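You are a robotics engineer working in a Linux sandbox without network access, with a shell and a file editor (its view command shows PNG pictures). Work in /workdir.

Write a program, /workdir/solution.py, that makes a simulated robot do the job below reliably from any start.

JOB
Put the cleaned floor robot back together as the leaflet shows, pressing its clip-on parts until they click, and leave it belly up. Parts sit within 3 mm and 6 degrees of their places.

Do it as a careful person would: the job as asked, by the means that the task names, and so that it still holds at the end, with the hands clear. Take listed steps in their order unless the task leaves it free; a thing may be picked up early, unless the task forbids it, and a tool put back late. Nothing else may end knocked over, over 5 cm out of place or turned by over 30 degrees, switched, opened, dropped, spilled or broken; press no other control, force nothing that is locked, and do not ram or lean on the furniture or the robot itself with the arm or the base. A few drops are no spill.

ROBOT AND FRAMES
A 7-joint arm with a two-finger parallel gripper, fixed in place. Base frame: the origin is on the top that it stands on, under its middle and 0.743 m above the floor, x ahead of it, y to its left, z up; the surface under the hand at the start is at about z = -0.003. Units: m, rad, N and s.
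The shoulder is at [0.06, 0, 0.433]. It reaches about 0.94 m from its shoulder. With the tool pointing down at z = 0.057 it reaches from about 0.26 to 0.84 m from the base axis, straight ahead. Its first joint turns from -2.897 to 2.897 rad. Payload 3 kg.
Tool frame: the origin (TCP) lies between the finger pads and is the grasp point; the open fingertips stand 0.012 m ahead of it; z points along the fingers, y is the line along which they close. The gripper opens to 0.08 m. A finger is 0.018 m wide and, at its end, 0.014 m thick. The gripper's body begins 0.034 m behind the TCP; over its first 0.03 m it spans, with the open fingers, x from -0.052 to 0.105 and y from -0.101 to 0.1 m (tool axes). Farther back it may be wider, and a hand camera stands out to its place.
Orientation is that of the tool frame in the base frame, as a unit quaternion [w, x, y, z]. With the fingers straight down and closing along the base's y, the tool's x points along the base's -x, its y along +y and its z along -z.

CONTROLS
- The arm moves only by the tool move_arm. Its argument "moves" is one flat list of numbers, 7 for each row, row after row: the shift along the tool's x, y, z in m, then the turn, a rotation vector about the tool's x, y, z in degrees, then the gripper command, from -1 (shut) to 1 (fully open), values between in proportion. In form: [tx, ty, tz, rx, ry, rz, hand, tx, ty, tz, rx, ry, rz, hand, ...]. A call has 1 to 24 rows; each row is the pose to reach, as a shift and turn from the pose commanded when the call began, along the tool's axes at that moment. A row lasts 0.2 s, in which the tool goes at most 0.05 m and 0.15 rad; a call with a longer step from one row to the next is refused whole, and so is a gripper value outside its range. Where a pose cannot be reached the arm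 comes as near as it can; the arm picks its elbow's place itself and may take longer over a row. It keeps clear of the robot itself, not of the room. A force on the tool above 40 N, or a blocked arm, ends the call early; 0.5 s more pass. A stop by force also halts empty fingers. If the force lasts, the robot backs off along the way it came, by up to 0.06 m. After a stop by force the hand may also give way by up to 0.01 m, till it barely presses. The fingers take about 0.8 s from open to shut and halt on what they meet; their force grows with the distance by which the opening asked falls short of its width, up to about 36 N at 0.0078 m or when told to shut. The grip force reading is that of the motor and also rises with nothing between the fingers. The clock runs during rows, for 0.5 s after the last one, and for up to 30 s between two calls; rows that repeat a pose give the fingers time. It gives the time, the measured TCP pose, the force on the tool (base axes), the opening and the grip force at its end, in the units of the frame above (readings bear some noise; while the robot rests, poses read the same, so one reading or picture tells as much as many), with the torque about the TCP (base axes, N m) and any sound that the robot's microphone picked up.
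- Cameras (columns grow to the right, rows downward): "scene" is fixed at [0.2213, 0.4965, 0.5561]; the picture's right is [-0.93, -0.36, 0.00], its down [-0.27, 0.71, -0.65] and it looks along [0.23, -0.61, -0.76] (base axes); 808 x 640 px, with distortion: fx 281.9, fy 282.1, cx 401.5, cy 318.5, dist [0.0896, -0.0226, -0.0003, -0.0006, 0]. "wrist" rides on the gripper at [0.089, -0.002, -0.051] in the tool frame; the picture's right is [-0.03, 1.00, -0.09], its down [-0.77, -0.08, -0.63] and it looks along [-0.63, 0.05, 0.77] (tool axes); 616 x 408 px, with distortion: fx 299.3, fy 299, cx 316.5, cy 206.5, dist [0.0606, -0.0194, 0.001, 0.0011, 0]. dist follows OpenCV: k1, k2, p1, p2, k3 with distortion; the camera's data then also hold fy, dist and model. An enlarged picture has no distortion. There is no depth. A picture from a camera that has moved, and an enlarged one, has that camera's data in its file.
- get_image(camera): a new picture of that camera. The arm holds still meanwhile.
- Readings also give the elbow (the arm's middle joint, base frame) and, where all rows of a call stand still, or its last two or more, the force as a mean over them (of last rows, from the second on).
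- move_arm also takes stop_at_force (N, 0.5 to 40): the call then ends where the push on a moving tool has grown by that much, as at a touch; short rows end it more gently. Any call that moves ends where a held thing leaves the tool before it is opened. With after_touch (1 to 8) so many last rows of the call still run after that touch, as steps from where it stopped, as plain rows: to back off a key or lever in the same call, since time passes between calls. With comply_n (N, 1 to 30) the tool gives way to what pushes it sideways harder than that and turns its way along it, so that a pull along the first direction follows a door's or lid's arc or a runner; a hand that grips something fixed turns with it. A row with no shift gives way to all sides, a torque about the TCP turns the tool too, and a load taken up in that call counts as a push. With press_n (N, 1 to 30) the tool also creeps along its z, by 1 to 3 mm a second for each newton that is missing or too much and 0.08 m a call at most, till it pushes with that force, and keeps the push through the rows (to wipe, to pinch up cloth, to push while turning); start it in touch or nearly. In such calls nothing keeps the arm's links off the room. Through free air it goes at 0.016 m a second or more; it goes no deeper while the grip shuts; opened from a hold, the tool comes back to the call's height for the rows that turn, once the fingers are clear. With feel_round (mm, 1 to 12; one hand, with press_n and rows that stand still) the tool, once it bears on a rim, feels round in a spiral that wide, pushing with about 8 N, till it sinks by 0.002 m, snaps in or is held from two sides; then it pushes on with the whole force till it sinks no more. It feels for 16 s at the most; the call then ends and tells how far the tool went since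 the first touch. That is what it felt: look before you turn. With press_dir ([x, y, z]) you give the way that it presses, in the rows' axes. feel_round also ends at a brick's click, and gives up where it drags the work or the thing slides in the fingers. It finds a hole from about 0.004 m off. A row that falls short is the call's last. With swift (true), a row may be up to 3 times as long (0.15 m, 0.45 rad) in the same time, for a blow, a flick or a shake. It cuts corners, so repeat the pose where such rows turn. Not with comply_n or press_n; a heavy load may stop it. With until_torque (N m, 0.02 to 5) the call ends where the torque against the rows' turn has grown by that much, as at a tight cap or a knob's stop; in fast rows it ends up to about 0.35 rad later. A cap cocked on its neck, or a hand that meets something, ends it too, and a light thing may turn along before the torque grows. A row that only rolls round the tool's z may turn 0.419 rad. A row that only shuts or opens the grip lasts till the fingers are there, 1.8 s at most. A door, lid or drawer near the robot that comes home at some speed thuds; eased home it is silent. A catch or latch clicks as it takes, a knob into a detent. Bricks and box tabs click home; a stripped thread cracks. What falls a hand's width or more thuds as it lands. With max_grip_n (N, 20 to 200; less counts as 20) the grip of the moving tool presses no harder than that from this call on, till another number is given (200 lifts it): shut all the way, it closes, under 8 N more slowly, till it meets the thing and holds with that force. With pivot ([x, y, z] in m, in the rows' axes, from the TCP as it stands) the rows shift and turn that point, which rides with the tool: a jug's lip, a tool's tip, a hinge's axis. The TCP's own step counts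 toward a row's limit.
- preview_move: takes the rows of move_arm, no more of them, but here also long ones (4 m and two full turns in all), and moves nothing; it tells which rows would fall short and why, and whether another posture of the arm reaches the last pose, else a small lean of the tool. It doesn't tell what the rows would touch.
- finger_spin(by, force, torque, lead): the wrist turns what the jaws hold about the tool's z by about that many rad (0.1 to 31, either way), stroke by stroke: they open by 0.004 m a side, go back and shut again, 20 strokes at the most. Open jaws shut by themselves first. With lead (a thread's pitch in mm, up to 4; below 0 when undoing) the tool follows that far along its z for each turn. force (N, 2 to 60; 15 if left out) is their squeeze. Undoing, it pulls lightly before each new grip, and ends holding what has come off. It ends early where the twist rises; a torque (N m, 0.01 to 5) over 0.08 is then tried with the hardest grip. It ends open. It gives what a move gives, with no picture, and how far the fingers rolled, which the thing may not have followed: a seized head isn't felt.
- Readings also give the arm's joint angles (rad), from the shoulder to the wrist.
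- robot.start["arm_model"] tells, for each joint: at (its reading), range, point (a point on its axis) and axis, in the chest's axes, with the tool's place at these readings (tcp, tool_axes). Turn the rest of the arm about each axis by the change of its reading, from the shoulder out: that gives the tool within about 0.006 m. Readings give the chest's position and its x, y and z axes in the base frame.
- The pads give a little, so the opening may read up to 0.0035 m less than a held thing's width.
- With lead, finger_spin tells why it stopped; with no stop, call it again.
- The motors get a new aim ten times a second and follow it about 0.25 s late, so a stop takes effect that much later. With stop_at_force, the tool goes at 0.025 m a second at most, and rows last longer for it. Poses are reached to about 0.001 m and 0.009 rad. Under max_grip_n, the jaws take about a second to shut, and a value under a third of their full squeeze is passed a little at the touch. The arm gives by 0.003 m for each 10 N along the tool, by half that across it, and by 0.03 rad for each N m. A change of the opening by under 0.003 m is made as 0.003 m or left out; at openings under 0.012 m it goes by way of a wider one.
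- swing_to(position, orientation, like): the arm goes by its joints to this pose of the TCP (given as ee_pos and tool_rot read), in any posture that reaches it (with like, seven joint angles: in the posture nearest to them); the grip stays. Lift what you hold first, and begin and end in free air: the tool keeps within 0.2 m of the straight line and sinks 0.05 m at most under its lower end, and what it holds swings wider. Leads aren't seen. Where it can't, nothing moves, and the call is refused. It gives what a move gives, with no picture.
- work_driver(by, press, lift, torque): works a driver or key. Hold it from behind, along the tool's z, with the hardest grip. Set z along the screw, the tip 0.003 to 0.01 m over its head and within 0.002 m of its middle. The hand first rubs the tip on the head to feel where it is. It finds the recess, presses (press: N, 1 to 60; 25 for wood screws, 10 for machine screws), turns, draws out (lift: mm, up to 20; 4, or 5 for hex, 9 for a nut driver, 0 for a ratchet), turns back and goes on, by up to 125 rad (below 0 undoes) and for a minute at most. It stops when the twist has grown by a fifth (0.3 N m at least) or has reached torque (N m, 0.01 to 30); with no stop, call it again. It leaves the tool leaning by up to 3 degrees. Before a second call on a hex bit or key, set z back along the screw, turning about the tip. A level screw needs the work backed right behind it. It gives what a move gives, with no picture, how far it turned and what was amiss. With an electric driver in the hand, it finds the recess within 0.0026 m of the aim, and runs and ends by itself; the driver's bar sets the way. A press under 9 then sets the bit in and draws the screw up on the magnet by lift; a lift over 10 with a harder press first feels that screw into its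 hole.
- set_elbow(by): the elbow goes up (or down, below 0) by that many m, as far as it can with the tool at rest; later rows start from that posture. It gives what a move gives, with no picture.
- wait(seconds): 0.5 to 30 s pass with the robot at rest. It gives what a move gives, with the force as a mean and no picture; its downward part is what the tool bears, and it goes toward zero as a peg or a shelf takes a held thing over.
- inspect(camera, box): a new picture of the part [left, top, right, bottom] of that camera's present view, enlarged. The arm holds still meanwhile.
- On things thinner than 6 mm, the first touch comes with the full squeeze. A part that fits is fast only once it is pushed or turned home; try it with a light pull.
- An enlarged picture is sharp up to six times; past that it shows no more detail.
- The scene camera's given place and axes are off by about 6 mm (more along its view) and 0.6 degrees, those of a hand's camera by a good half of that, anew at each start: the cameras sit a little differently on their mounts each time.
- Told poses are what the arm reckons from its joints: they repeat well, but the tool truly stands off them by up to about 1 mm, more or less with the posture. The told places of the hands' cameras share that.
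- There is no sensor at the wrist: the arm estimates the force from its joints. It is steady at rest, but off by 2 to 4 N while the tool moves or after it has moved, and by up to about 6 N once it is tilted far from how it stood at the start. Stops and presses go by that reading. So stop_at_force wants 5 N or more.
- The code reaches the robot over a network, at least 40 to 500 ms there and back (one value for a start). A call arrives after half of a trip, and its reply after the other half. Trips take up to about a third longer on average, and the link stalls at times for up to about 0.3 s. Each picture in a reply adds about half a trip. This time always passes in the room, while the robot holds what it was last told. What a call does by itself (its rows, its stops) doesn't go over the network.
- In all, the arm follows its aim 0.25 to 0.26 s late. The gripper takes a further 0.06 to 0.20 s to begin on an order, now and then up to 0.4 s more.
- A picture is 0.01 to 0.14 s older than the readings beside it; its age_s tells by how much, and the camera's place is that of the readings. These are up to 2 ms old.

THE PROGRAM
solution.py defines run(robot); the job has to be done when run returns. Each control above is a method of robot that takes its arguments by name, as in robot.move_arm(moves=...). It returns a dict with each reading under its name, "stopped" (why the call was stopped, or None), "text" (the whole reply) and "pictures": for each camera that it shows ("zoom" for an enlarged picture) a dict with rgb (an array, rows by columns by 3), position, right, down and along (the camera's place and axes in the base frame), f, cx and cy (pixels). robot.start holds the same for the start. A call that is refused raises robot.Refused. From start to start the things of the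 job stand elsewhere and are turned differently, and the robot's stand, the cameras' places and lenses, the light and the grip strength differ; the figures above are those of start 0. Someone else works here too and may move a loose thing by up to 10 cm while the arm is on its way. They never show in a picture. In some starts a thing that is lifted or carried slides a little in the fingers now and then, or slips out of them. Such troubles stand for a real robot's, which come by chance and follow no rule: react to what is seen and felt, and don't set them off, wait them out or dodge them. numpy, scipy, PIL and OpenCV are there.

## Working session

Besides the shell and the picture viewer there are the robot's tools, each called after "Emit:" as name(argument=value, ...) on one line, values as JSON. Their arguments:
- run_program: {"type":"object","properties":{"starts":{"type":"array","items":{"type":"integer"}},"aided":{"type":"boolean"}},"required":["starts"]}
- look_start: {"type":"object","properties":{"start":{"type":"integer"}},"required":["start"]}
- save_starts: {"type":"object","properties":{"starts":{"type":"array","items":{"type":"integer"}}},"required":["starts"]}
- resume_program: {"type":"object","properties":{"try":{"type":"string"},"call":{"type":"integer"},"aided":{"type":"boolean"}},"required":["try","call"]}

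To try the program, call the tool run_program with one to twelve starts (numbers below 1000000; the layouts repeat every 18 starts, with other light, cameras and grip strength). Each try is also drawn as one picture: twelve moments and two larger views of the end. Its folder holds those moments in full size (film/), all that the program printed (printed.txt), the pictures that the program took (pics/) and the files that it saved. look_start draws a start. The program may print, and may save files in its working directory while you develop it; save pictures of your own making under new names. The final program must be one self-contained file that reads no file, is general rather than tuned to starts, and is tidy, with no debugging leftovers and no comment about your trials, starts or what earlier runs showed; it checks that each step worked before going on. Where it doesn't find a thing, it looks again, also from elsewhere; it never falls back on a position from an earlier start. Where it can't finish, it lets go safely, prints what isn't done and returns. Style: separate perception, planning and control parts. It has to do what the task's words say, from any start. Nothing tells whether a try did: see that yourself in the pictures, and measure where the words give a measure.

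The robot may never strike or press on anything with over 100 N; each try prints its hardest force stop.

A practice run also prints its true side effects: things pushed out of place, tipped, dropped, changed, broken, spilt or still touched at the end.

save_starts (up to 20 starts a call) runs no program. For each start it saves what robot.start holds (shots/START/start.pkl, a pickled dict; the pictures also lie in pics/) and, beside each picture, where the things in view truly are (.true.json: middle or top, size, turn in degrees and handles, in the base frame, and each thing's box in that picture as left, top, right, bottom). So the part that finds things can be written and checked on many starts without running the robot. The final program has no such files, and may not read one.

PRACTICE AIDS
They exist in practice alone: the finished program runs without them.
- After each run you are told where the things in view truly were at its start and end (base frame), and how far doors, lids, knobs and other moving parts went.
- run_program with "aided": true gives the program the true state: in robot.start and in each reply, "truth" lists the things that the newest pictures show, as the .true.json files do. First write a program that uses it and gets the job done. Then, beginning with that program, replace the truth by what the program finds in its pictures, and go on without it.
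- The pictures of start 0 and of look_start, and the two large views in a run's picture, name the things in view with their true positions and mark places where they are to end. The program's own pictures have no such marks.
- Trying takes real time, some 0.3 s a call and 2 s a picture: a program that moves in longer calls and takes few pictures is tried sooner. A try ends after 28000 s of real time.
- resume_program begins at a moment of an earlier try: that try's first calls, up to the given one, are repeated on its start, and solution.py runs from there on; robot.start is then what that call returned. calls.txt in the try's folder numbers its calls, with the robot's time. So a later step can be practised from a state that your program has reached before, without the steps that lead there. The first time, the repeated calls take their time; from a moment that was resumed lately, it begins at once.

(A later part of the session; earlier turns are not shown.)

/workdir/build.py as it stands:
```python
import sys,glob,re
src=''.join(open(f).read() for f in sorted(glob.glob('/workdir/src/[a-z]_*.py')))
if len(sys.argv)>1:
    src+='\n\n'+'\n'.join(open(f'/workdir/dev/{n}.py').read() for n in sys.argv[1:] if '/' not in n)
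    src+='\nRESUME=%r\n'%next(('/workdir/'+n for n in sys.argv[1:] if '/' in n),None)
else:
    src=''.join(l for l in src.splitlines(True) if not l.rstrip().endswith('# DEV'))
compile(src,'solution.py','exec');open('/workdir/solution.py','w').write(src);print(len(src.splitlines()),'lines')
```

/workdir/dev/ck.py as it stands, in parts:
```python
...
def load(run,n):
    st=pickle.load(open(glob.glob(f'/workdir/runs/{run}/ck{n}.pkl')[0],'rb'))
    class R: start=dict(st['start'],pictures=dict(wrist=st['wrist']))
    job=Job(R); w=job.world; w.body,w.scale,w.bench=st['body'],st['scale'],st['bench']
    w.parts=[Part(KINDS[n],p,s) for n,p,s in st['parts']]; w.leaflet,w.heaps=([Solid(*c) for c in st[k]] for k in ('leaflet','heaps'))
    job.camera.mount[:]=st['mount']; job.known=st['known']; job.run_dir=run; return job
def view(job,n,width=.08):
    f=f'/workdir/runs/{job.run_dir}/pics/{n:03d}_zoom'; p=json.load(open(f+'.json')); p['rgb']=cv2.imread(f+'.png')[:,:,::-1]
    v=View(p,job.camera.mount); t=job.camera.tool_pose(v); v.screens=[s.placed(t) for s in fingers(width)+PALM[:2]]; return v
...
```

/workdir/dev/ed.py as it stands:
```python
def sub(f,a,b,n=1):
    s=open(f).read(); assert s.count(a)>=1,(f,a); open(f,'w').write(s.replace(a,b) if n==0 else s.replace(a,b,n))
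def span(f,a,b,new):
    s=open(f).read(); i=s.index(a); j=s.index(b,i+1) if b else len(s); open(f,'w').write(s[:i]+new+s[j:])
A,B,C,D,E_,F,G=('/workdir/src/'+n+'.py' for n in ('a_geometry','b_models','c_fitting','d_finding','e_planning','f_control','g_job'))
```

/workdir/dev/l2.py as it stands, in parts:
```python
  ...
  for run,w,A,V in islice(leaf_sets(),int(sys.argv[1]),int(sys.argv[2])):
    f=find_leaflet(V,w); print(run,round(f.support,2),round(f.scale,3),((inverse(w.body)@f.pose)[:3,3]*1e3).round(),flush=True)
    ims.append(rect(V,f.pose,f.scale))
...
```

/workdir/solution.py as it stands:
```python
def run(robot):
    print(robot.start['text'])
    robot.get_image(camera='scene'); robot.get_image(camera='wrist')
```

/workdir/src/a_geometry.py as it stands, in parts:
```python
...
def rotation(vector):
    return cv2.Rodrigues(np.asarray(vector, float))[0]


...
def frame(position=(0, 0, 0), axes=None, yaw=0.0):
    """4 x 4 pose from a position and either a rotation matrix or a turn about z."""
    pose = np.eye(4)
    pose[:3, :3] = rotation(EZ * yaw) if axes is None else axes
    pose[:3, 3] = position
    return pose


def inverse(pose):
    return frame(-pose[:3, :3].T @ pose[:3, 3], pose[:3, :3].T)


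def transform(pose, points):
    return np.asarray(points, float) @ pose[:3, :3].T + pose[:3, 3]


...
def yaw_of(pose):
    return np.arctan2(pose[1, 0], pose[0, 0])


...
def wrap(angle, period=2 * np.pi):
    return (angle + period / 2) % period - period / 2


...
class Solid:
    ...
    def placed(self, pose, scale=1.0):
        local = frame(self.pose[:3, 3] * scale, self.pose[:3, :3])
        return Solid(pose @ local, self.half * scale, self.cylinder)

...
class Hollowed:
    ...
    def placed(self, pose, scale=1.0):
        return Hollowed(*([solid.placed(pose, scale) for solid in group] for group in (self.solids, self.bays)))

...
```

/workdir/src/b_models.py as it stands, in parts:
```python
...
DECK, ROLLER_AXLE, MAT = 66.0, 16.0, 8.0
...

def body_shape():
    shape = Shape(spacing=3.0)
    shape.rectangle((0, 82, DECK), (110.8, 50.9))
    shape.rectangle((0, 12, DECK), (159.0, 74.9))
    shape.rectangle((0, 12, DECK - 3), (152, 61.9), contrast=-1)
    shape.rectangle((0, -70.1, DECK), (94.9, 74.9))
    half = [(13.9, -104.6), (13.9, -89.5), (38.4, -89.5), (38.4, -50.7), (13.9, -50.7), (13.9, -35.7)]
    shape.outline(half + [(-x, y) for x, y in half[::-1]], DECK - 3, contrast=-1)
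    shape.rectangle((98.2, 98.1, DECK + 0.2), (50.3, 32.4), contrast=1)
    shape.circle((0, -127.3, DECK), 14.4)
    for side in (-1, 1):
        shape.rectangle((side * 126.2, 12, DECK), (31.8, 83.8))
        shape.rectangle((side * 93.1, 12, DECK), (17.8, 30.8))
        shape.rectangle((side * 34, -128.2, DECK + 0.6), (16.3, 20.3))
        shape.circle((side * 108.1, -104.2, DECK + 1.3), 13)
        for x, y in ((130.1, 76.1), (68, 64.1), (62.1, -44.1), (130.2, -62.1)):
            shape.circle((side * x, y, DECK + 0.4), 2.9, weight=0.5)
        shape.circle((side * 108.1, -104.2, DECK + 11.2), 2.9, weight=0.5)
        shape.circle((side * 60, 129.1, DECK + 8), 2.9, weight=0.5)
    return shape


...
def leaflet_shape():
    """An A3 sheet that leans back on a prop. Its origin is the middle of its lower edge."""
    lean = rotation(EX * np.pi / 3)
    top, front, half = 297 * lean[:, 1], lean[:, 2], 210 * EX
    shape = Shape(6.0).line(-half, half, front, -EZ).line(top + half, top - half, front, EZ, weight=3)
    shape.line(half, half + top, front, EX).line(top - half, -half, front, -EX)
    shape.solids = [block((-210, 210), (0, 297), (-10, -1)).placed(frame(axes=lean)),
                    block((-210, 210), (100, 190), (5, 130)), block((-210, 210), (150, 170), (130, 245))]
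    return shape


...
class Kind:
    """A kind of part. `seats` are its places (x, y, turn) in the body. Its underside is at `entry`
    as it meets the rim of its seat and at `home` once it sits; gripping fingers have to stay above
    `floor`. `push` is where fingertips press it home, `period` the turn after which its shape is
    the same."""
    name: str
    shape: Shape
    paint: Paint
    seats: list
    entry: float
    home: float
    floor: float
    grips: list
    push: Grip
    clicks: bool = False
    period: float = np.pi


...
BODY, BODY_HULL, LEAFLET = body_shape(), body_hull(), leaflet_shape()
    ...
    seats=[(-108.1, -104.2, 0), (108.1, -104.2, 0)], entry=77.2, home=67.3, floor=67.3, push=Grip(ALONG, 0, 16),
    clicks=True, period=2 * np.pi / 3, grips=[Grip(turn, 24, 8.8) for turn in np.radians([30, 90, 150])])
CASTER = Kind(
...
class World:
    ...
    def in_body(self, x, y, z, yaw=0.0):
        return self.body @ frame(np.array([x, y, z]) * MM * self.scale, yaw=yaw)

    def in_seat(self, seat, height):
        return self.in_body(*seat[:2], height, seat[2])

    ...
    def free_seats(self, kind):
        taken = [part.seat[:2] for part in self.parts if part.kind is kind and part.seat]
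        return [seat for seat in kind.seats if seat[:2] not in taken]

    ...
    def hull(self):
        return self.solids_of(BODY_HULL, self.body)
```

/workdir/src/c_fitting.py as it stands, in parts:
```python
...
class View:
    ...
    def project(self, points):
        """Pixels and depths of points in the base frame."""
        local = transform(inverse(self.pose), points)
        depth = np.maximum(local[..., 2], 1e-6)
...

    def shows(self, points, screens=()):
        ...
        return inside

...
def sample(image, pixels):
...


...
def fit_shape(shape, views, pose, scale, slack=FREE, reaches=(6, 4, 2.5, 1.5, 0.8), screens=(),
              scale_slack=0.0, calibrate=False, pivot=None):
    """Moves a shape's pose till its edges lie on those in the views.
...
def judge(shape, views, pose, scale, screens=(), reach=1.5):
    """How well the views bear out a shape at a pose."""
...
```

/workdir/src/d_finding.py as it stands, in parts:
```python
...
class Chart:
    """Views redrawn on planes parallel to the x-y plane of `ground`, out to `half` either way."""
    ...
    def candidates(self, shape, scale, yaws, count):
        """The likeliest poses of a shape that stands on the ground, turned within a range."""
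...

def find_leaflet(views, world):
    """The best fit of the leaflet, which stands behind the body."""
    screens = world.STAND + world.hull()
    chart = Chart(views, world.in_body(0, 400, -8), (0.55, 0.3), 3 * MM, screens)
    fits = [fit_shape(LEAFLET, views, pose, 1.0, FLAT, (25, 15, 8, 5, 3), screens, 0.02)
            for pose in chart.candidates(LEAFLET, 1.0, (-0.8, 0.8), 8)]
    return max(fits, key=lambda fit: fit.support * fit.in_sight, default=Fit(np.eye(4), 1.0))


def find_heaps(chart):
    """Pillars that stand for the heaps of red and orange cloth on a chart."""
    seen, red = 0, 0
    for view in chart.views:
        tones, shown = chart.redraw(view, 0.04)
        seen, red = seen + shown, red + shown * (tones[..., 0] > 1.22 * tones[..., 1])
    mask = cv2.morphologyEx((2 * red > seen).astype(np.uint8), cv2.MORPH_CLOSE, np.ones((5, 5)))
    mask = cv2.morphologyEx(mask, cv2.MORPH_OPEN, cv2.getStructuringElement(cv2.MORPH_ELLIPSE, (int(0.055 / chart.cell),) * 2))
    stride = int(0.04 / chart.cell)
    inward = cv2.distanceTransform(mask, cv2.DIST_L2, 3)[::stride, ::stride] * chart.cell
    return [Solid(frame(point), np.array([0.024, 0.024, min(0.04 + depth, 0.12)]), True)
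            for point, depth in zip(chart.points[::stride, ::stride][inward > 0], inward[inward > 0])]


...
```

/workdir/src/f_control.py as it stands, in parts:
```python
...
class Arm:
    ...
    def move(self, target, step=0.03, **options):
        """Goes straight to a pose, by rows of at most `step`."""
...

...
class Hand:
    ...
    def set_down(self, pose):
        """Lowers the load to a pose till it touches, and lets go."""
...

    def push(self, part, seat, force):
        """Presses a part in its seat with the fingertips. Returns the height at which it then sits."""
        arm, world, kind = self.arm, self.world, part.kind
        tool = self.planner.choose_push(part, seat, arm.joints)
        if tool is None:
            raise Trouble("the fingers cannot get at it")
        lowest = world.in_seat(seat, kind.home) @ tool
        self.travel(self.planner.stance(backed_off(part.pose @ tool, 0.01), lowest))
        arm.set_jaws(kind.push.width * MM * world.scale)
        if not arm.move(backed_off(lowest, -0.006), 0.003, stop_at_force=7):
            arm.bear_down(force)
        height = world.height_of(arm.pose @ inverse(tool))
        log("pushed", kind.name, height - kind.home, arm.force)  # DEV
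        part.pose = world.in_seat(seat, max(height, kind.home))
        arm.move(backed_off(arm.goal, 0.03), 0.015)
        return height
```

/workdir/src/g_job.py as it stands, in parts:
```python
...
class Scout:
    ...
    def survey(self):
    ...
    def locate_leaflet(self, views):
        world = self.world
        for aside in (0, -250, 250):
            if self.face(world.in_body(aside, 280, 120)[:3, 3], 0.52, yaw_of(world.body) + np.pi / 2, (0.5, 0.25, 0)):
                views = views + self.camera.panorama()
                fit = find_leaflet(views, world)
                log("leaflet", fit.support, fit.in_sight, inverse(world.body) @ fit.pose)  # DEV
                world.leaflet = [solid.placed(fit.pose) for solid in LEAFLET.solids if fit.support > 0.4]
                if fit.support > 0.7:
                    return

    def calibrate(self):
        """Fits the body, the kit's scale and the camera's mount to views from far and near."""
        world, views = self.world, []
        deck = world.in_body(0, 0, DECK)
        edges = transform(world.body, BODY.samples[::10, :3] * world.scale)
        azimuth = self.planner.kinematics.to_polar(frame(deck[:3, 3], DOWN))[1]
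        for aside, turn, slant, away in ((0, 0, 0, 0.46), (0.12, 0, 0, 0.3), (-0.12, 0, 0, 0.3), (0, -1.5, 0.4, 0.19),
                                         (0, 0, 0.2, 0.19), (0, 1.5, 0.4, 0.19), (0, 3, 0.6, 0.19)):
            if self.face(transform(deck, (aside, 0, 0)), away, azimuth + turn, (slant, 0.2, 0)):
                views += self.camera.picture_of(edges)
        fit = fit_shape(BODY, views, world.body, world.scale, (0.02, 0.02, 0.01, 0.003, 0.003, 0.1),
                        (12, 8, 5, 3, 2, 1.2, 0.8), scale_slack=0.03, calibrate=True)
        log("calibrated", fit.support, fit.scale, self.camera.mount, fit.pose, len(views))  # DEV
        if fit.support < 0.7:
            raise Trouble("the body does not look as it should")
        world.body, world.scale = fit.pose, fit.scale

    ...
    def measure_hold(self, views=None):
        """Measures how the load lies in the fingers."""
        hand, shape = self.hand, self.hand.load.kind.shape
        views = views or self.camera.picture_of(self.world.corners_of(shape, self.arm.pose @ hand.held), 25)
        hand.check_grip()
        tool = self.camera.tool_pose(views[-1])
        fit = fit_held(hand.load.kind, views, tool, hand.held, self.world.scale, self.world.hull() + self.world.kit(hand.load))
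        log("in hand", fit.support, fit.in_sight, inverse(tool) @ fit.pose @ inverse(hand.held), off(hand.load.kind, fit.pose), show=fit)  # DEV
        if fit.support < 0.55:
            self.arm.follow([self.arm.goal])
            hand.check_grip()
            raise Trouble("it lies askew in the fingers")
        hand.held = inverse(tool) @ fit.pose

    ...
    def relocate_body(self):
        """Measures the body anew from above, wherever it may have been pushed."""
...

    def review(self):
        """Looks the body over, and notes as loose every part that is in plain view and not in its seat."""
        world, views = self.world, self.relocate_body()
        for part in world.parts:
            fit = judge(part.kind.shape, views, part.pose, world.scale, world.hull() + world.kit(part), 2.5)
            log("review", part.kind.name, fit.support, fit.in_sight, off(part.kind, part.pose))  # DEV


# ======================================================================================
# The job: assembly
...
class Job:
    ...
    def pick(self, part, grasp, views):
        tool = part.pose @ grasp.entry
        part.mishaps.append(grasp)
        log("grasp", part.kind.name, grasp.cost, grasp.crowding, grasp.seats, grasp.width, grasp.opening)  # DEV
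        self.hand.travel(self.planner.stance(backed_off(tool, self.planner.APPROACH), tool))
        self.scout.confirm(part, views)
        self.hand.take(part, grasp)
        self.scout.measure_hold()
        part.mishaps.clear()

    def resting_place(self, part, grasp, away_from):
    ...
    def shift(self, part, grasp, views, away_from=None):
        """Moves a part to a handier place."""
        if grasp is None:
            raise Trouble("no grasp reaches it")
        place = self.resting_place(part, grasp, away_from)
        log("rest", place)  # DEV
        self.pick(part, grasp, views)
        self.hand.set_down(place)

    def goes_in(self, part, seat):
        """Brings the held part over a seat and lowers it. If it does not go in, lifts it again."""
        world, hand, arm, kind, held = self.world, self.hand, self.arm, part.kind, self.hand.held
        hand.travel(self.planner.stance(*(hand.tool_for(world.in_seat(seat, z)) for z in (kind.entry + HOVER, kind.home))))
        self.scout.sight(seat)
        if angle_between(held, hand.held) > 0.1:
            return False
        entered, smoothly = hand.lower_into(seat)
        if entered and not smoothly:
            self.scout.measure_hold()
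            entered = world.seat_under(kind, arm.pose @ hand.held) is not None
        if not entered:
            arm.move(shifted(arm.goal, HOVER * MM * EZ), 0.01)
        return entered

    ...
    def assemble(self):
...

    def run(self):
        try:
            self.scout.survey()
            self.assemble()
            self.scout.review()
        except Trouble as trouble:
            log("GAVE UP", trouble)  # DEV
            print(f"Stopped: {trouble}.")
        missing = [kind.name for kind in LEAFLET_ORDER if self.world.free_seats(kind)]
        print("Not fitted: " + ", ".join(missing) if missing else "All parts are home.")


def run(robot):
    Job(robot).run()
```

View /workdir/v.png

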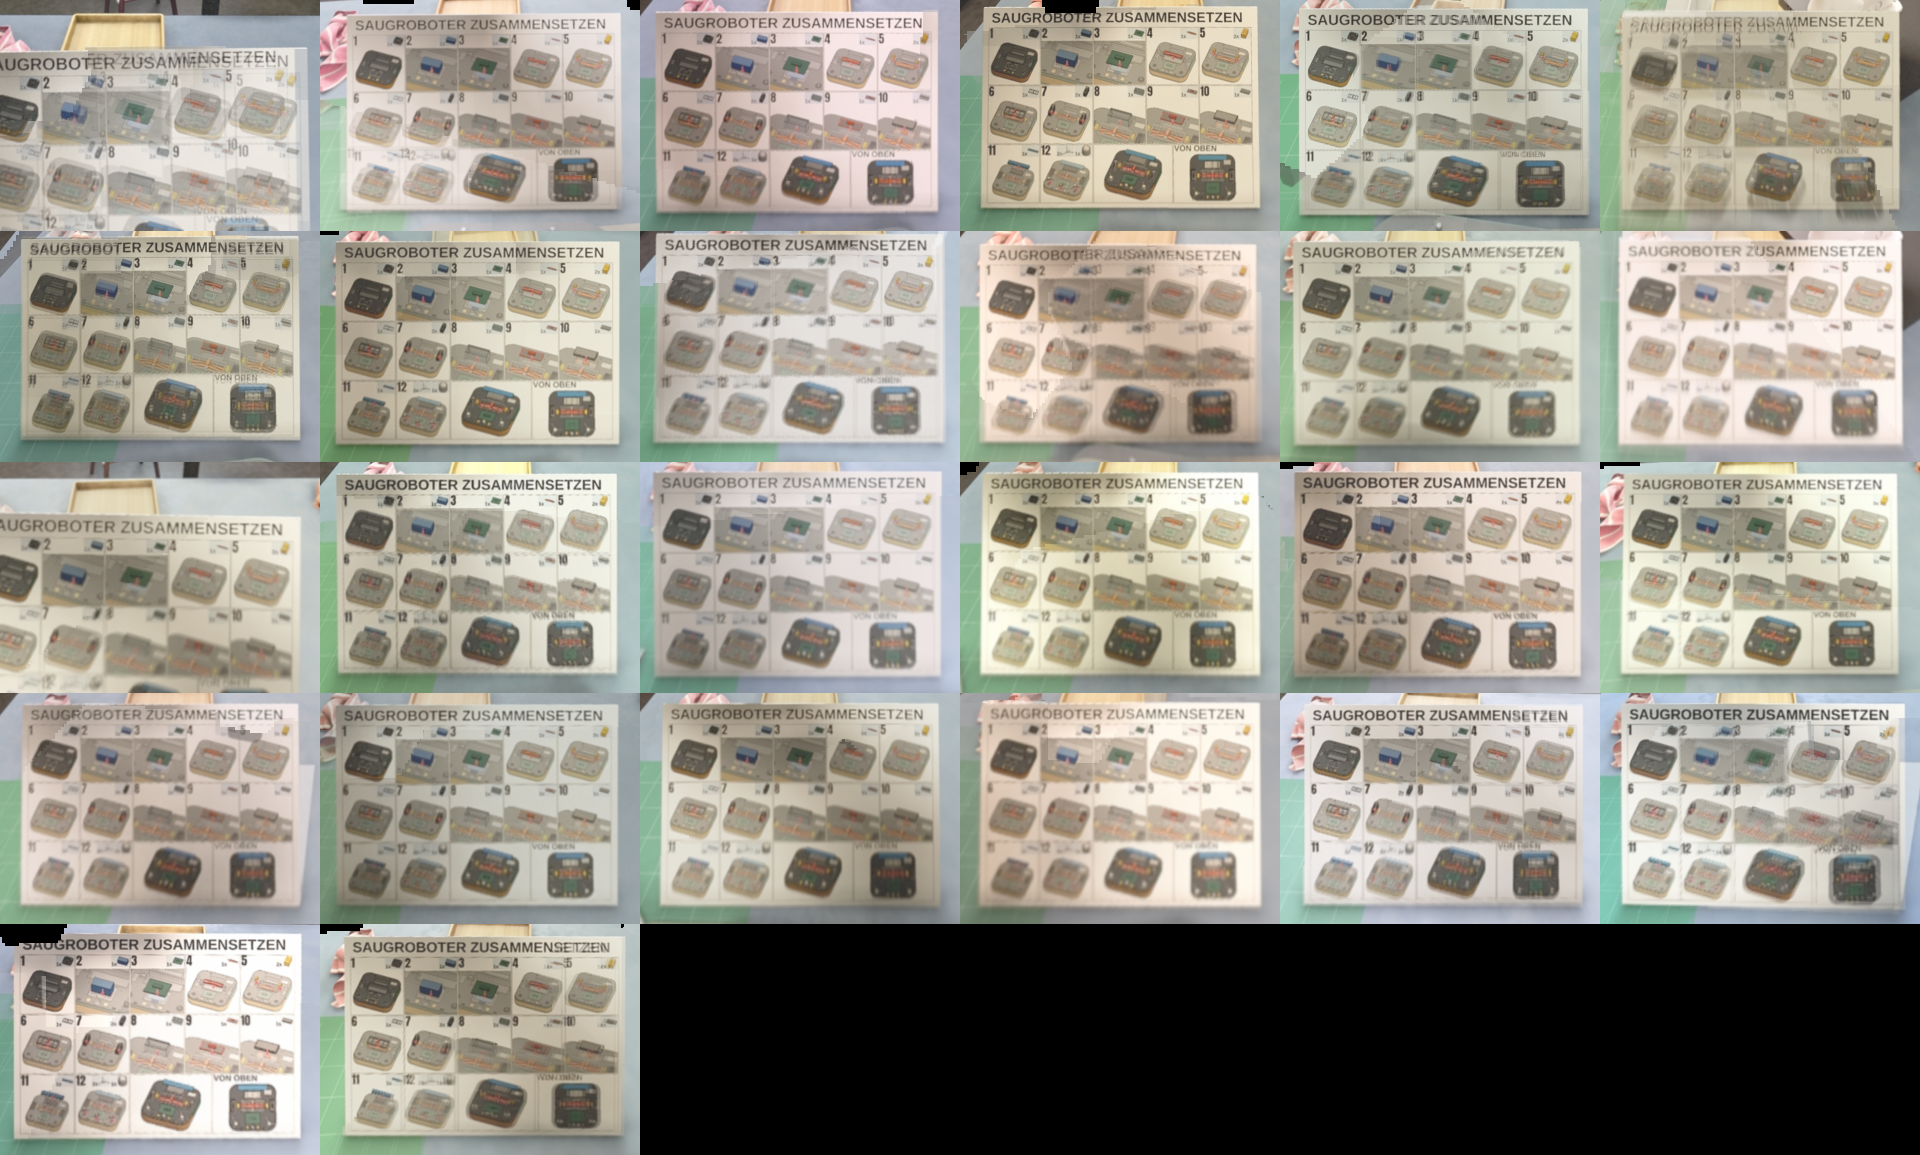

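```bash
cd /workdir && python3 - <<'E'
exec(open('dev/ed.py').read())
span(D,'def find_leaflet','def find_heaps','''def print_contrast(fit, views):
    """How much darker the leaflet's three black pictures are than its margin, if it stands as fitted."""
    spots = np.array([(x, y, 0) for x, y in (*BLACK_PICTURES, *product((-200, 0, 200), (10, 110, 180)))])
    spots = transform(fit.pose @ frame(axes=LEAFLET_LEAN), spots * MM)
    shown = np.array([view.shows(spots) for view in views])
    tones = np.array([sample(view.tones(4), view.project(spots)[0][None])[0].mean(1) for view in views])
    tones = ((tones * shown).sum(0) + 1e-6) / (shown.sum(0) + 2e-6)
    return 1 - tones[:3].mean() / np.median(tones[3:])


def find_leaflet(views, world):
    """How sure it is that the views show the leaflet, which stands behind the body, and its pose."""
    screens = world.STAND + world.hull()
    chart = Chart(views, world.in_body(0, 400, -MAT), (0.55, 0.3), 3 * MM, screens)
    fits = [fit_shape(LEAFLET, views, pose, 1.0, FLAT, (25, 15, 8, 5, 3), screens, 0.005)
            for pose in chart.candidates(LEAFLET, 1.0, (-0.8, 0.8), 12)]
    print([(round(f.support,2),round(f.in_sight,2),round(float(print_contrast(f,views)),2)) for f in sorted(fits,key=lambda f:-f.support*f.in_sight-print_contrast(f,views))[:4]])  # TMP
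    return max(((fit.support * fit.in_sight + print_contrast(fit, views), fit.pose) for fit in fits),
               key=lambda option: option[0], default=(0, None))


''')
sub(B,'''    lean = rotation(EX * np.pi / 3)
    top, front, half = 297 * lean[:, 1], lean[:, 2], 210 * EX''','''    top, front, half = 297 * LEAFLET_LEAN[:, 1], LEAFLET_LEAN[:, 2], 210 * EX''')
sub(B,'frame(axes=lean)','frame(axes=LEAFLET_LEAN)')
sub(B,'''

def body_shape''','''LEAFLET_LEAN, BLACK_PICTURES = rotation(EX * np.pi / 3), ((-158, 229), (25, 52), (141, 52))


def body_shape''')
sub(B,']LEAFLET_LEAN',']\nLEAFLET_LEAN') if ']LEAFLET_LEAN' in open(B).read() else None
s=open('dev/l2.py').read().replace("f=find_leaflet(V,w); print(run,round(f.support,2),round(f.scale,3),","q,p=find_leaflet(V,w); f=Fit(p,1.); print(run,round(q,2),");open('dev/l2.py','w').write(s)
E
grep -n -B3 -A3 '^LEAFLET_LEAN' src/b_models.py; python3 dev/l2.py 0 30 | sed 's/np.float64//g'
```

```text
108-DECK, ROLLER_AXLE, MAT = 66.0, 16.0, 8.0
109-BAYS = [(-126.2, 12, 32, 84, 22), (126.2, 12, 32, 84, 22), (0, -70.1, 77, 39, 25), (0, -70.1, 28, 69, 40),
110-        (0, 82, 111, 51, 30), (0, 12, 152, 62, 38), (0, -70.1, 95, 75, 62), (0, 12, 159, 75, 62)]
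111:LEAFLET_LEAN, BLACK_PICTURES = rotation(EX * np.pi / 3), ((-158, 229), (25, 52), (141, 52))
112-
113-
114-def body_shape():
[((0.76), (1.0), 0.1), ((0.72), (1.0), 0.1), ((0.71), (1.0), 0.08), ((0.75), (1.0), 0.02)]
023_start49 0.86 [ 42. 283.  -6.]
[((0.57), (1.0), 0.44), ((0.67), (0.97), 0.1), ((0.62), (0.95), 0.11), ((0.59), (0.93), 0.12)]
021_start9 1.01 [-58. 222.   3.]
[((0.78), (1.0), 0.4), ((0.79), (0.93), 0.09), ((0.74), (0.99), 0.09), ((0.67), (1.0), -0.01)]
020_start5 1.18 [-45. 211.  -1.]
[((0.89), (0.97), 0.46), ((0.71), (1.0), 0.42), ((0.68), (0.97), 0.24), ((0.61), (1.0), -0.03)]
021_start0 1.33 [-101.  199.   -3.]
[((0.87), (1.0), 0.39), ((0.74), (1.0), 0.18), ((0.7), (1.0), 0.17), ((0.74), (1.0), 0.12)]
021_start1 1.26 [-85. 186. -20.]
[((0.82), (1.0), 0.38), ((0.75), (1.0), 0.43), ((0.74), (1.0), 0.43), ((0.56), (1.0), 0.05)]
021_start3 1.19 [-61. 199.   1.]
[((0.66), (1.0), 0.41), ((0.62), (0.97), 0.45), ((0.68), (0.97), 0.07), ((0.71), (0.96), 0.04)]
023_start41 1.07 [-46. 205. -13.]
[((0.9), (1.0), 0.43), ((0.89), (1.0), 0.43), ((0.63), (1.0), 0.12), ((0.64), (1.0), 0.07)]
023_start44 1.33 [-13. 221. -11.]
[((0.83), (1.0), 0.37), ((0.79), (1.0), 0.39), ((0.76), (1.0), 0.06), ((0.43), (1.0), 0.11)]
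18 1.2 [-108.  194.   -6.]
[((0.8), (1.0), 0.5), ((0.73), (1.0), 0.09), ((0.73), (1.0), 0.07), ((0.62), (0.91), -0.02)]
19 1.3 [-76. 177.  -5.]
[((0.82), (1.0), 0.45), ((0.79), (1.0), 0.46), ((0.73), (1.0), 0.18), ((0.73), (1.0), 0.18)]
20 1.28 [-18. 195.  -9.]
[((0.8), (1.0), 0.38), ((0.8), (1.0), 0.38), ((0.72), (0.98), 0.09), ((0.68), (0.93), 0.15)]
21 1.18 [-56. 202.  -8.]
[((0.74), (1.0), 0.5), ((0.67), (1.0), 0.49), ((0.77), (1.0), 0.2), ((0.75), (1.0), 0.2)]
22 1.24 [-14. 202.  -9.]
[((0.87), (1.0), 0.39), ((0.7), (1.0), 0.01), ((0.66), (1.0), 0.04), ((0.72), (1.0), -0.06)]
23 1.26 [-43. 206.  -3.]
[((0.83), (1.0), 0.36), ((0.7), (1.0), 0.03), ((0.71), (1.0), 0.02), ((0.69), (1.0), 0.01)]
24 1.18 [-34. 213.  -9.]
[((0.89), (1.0), 0.55), ((0.89), (1.0), 0.55), ((0.79), (1.0), 0.32), ((0.73), (1.0), 0.19)]
25 1.45 [-60. 215.  -6.]
[((0.89), (1.0), 0.39), ((0.74), (1.0), 0.06), ((0.63), (1.0), 0.16), ((0.72), (1.0), 0.07)]
26 1.29 [ -9. 212. -11.]
[((0.88), (1.0), 0.48), ((0.71), (0.97), 0.08), ((0.62), (1.0), 0.09), ((0.7), (0.96), 0.03)]
27 1.36 [-51. 217.   1.]
[((0.87), (1.0), 0.53), ((0.68), (1.0), 0.28), ((0.71), (1.0), 0.19), ((0.76), (1.0), 0.13)]
28 1.4 [-37. 232.  -9.]
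[((0.9), (1.0), 0.34), ((0.75), (1.0), 0.1), ((0.78), (1.0), 0.05), ((0.71), (1.0), 0.03)]
29 1.24 [ 26. 218.  -2.]
[((0.82), (1.0), 0.51), ((0.6), (1.0), 0.47), ((0.59), (1.0), 0.47), ((0.69), (1.0), 0.22)]
30 1.34 [-39. 200.  -7.]
[((0.85), (1.0), 0.36), ((0.68), (0.94), 0.05), ((0.72), (0.97), -0.02), ((0.67), (0.93), 0.01)]
31 1.22 [ -2. 198.  -8.]
[((0.77), (1.0), 0.45), ((0.69), (1.0), 0.17), ((0.73), (1.0), 0.1), ((0.59), (1.0), 0.12)]
32 1.22 [-54. 236.  -2.]
[((0.84), (1.0), 0.44), ((0.75), (1.0), 0.12), ((0.63), (1.0), 0.06), ((0.6), (1.0), 0.07)]
33 1.28 [-35. 225. -11.]
[((0.91), (0.96), 0.41), ((0.6), (1.0), 0.01), ((0.68), (1.0), -0.07), ((0.6), (1.0), -0.03)]
34 1.29 [-45. 234. -11.]
[((0.85), (1.0), 0.48), ((0.7), (0.95), 0.19), ((0.79), (1.0), 0.06), ((0.62), (1.0), 0.2)]
35 1.33 [-41. 236.  -5.]
```

```bash
cd /workdir && python3 - <<'E'
exec(open('dev/ed.py').read())
span(D,'def print_contrast','def find_heaps','''def print_contrast(poses, views):
    """For poses of the leaflet: how much darker its three black pictures would be than the rest of it."""
    spots = np.array([(x, y, 0) for x, y in (*BLACK_PICTURES, *product((-190, -40, 85, 190), (20, 100, 180)))])
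    spots = np.vstack([transform(pose, spots @ LEAFLET_LEAN.T * MM) for pose in poses])
    total, seen = 1e-6, 2e-6
    for view in views:
        shown = view.shows(spots).reshape(len(poses), -1)
        tones = sample(view.tones(4), view.project(spots)[0].reshape(len(poses), -1, 2)).mean(2)
        total, seen = total + tones * shown, seen + shown
    black, rest = np.hsplit(total / seen, [len(BLACK_PICTURES)])
    return 1 - black.max(1) / np.percentile(rest, 20, axis=1)


def find_leaflet(views, world):
    """How sure it is that the views show the leaflet, which stands behind the body, and its pose."""
    poses = [world.in_body(x, y, -MAT, yaw)
             for x, y, yaw in product(range(-300, 300, 20), range(140, 450, 15), np.arange(-0.5, 0.51, 0.1))]
    fits = [fit_shape(LEAFLET, views, poses[k], 1.0, FLAT, (25, 15, 8, 5, 3), world.STAND + world.hull(), 0.005)
            for k in np.argsort(print_contrast(poses, views))[-8:]]
    sureness = print_contrast([fit.pose for fit in fits], views) + [fit.support * fit.in_sight for fit in fits]
    print(np.c_[print_contrast([fit.pose for fit in fits], views),[f.support for f in fits]].T.round(2).tolist())  # TMP
    return sureness.max(), fits[sureness.argmax()].pose


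''')
E
time python3 dev/l2.py 0 30 | sed 's/np.float64//g' | paste - -
```

```text
[[0.21, 0.21, 0.21, 0.2, 0.22, 0.21, 0.21, 0.22], [0.41, 0.67, 0.69, 0.67, 0.78, 0.69, 0.68, 0.77]]	023_start49 1.0 [  3. 203.  -3.]
[[0.32, 0.36, 0.36, 0.23, 0.36, 0.36, 0.36, 0.36], [0.5, 0.57, 0.58, 0.46, 0.58, 0.57, 0.57, 0.57]]	021_start9 0.94 [-58. 222.   3.]
[[0.18, -0.1, 0.2, 0.21, 0.21, 0.21, 0.21, 0.21], [0.59, 0.32, 0.57, 0.78, 0.78, 0.78, 0.78, 0.78]]	020_start5 1.0 [-45. 211.  -1.]
[[0.2, 0.25, 0.25, 0.24, 0.25, 0.23, 0.23, 0.23], [0.55, 0.88, 0.87, 0.9, 0.87, 0.89, 0.9, 0.89]]	021_start0 1.12 [-105.  200.   -7.]
[[0.28, 0.32, 0.32, 0.28, 0.35, 0.32, 0.32, 0.32], [0.66, 0.86, 0.87, 0.57, 0.64, 0.87, 0.87, 0.87]]	021_start1 1.19 [-85. 186. -20.]
[[0.14, 0.26, 0.26, 0.24, 0.26, 0.26, 0.26, 0.26], [0.34, 0.81, 0.81, 0.8, 0.82, 0.81, 0.82, 0.82]]	021_start3 1.08 [-61. 199.   1.]
[[0.15, 0.19, 0.2, 0.14, 0.11, 0.14, 0.21, 0.21], [0.86, 0.68, 0.85, 0.55, 0.56, 0.55, 0.8, 0.8]]	023_start41 1.04 [-46. 205. -17.]
[[0.17, 0.16, 0.16, 0.17, 0.16, 0.16, 0.16, 0.16], [0.48, 0.9, 0.9, 0.91, 0.89, 0.89, 0.9, 0.89]]	023_start44 1.07 [-22. 222. -11.]
[[0.09, 0.21, 0.21, 0.21, 0.21, 0.21, 0.21, 0.21], [0.42, 0.83, 0.84, 0.83, 0.83, 0.83, 0.83, 0.83]]	18 1.05 [-108.  194.   -6.]
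[[0.19, 0.36, 0.36, 0.28, 0.28, 0.28, 0.33, 0.28], [0.4, 0.56, 0.56, 0.81, 0.81, 0.81, 0.77, 0.81]]	19 1.11 [-70. 179.  -8.]
[[0.18, 0.26, 0.18, 0.26, 0.18, 0.18, 0.18, 0.26], [0.82, 0.34, 0.82, 0.79, 0.82, 0.82, 0.82, 0.79]]	20 1.05 [-24. 194.  -8.]
[[0.31, 0.31, 0.31, 0.31, 0.31, 0.31, 0.31, 0.31], [0.8, 0.81, 0.81, 0.8, 0.81, 0.8, 0.81, 0.8]]	21 1.11 [-56. 202.  -8.]
[[0.39, 0.37, 0.39, 0.39, 0.39, 0.39, 0.39, 0.38], [0.73, 0.55, 0.73, 0.74, 0.72, 0.59, 0.72, 0.77]]	22 1.15 [-14. 199. -10.]
[[0.27, 0.15, -0.08, 0.15, 0.15, 0.15, 0.15, 0.15], [0.68, 0.87, 0.47, 0.87, 0.86, 0.87, 0.87, 0.87]]	23 1.03 [-43. 206.  -3.]
[[0.13, 0.16, 0.28, 0.1, 0.1, 0.1, 0.1, 0.25], [0.46, 0.87, 0.39, 0.83, 0.83, 0.83, 0.83, 0.4]]	24 1.03 [-44. 214. -11.]
[[0.31, 0.34, 0.34, 0.34, 0.34, 0.34, 0.34, 0.34], [0.6, 0.89, 0.89, 0.89, 0.89, 0.89, 0.89, 0.89]]	25 1.24 [-60. 215.  -6.]
[[0.14, 0.14, -0.08, 0.14, 0.07, 0.16, 0.15, 0.14], [0.89, 0.89, 0.57, 0.89, 0.53, 0.87, 0.59, 0.89]]	26 1.03 [ -9. 212. -11.]
[[0.38, 0.38, 0.38, 0.38, 0.38, 0.38, 0.38, 0.38], [0.88, 0.89, 0.88, 0.88, 0.88, 0.88, 0.88, 0.88]]	27 1.27 [-48. 219.  -2.]
[[0.39, 0.39, 0.39, 0.39, 0.39, 0.39, 0.39, 0.39], [0.87, 0.87, 0.87, 0.87, 0.87, 0.87, 0.87, 0.87]]	28 1.26 [-37. 232.  -9.]
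[[0.19, 0.24, 0.19, 0.19, 0.14, 0.19, 0.19, 0.19], [0.9, 0.71, 0.9, 0.9, 0.91, 0.9, 0.9, 0.9]]	29 1.08 [ 26. 218.  -2.]
[[0.33, 0.27, 0.35, 0.33, 0.35, 0.33, 0.35, 0.33], [0.83, 0.41, 0.84, 0.83, 0.84, 0.83, 0.51, 0.83]]	30 1.2 [-44. 199.  -4.]
[[0.19, 0.19, 0.19, 0.19, 0.19, 0.19, 0.19, 0.19], [0.85, 0.85, 0.85, 0.85, 0.85, 0.85, 0.85, 0.85]]	31 1.05 [ -2. 198.  -8.]
[[0.37, 0.37, 0.37, 0.37, 0.37, 0.37, 0.37, 0.37], [0.85, 0.76, 0.77, 0.77, 0.85, 0.85, 0.77, 0.77]]	32 1.22 [-49. 239. -18.]
[[0.35, 0.35, 0.34, 0.34, 0.35, 0.35, 0.35, 0.35], [0.85, 0.9, 0.93, 0.71, 0.85, 0.85, 0.85, 0.85]]	33 1.28 [-36. 222.  -3.]
[[0.22, 0.2, 0.22, 0.22, 0.26, 0.26, 0.22, 0.22], [0.91, 0.46, 0.91, 0.91, 0.75, 0.48, 0.91, 0.91]]	34 1.09 [-45. 234. -11.]
[[0.43, 0.38, 0.38, 0.38, 0.38, 0.38, 0.39, 0.38], [0.67, 0.84, 0.84, 0.85, 0.85, 0.84, 0.71, 0.84]]	35 1.23 [-41. 236.  -5.]
real	0m38.125s
user	0m49.544s
sys	0m0.320s
```

```bash
cd /workdir && sed -i '/# TMP/d' src/*.py && python3 - <<'E'
exec(open('dev/ed.py').read())
span(G,'                fit = find_leaflet(views, world)','    def calibrate','''                sureness, pose = find_leaflet(views, world)
                log("leaflet", sureness, inverse(world.body) @ pose)  # DEV
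                world.leaflet = [solid.placed(pose) for solid in LEAFLET.solids if sureness > 0.55]
                if sureness > 0.9:
                    return

''')
sub(G,'''        if fit.support < 0.55:
            self.arm.follow''','''        if fit.support < max(0.55, 0.88 - 0.1 * len(hand.load.mishaps)):
            self.arm.follow''')
sub(G,'''        self.scout.measure_hold()
        part.mishaps.clear()
''','''        self.scout.measure_hold()
''')
sub(G,'''        self.hand.set_down(place)
''','''        self.hand.set_down(place)
        part.mishaps.clear()
''')
sub(G,'''        if entered and not smoothly:
            self.scout.measure_hold()
''','''        if entered and (kind.spins or not smoothly):
            self.scout.measure_hold()
            if kind.spins:
                hand.twist_to(seat)
''')
sub(F,'''    def push(self, part''','''    def twist_to(self, seat):
        """Turns a load that sits on a peg to the angle of its seat."""
        askew = wrap(yaw_of(inverse(self.world.in_seat(seat, 0)) @ self.arm.pose @ self.held))
        log("askew", np.degrees(askew))  # DEV
        if abs(askew) > 0.035:
            self.arm.move(self.arm.pose @ frame(yaw=askew))

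    def push(self, part''')
sub(B,'''    clicks: bool = False
''','''    clicks: bool = False
    spins: bool = False
''')
sub(B,'clicks=True, period=2 * np.pi / 3','clicks=True, spins=True, period=2 * np.pi / 3')
sub(B,'''`push` is where fingertips press it home, `period` the turn after which its shape is
    the same."""''','''`push` is where fingertips press it home. It `spins` if its seat does not fix its angle;
    `period` is the turn after which its shape is the same."""''')
span(G,'    def review','\n\n# =====','''    def review(self):
        """Looks the body over, and forgets every part whose seat is in plain view and does not show it."""
        world, views = self.world, self.relocate_body()
        for part in list(world.parts):
            fit = judge(part.kind.shape, views, part.pose, world.scale, world.hull() + world.kit(part), 2.5)
            log("review", part.kind.name, fit.support, fit.in_sight, off(part.kind, part.pose))  # DEV
            if fit.in_sight > 0.6 and fit.support < 0.35:
                world.parts.remove(part)
''')
span(G,'    def run(self)','\n\ndef run(robot)','''    def run(self):
        try:
            self.scout.survey()
            self.assemble()
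            self.scout.review()
            self.assemble()
        except Trouble as trouble:
            log("GAVE UP", trouble)  # DEV
            print(f"Stopped: {trouble}.")
        missing = [kind.name for kind in LEAFLET_ORDER if self.world.free_seats(kind)]
        print("Not fitted: " + ", ".join(missing) if missing else "All parts are home.")
''')
E
python3 build.py aid devlog
```

```text
2071 lines
```

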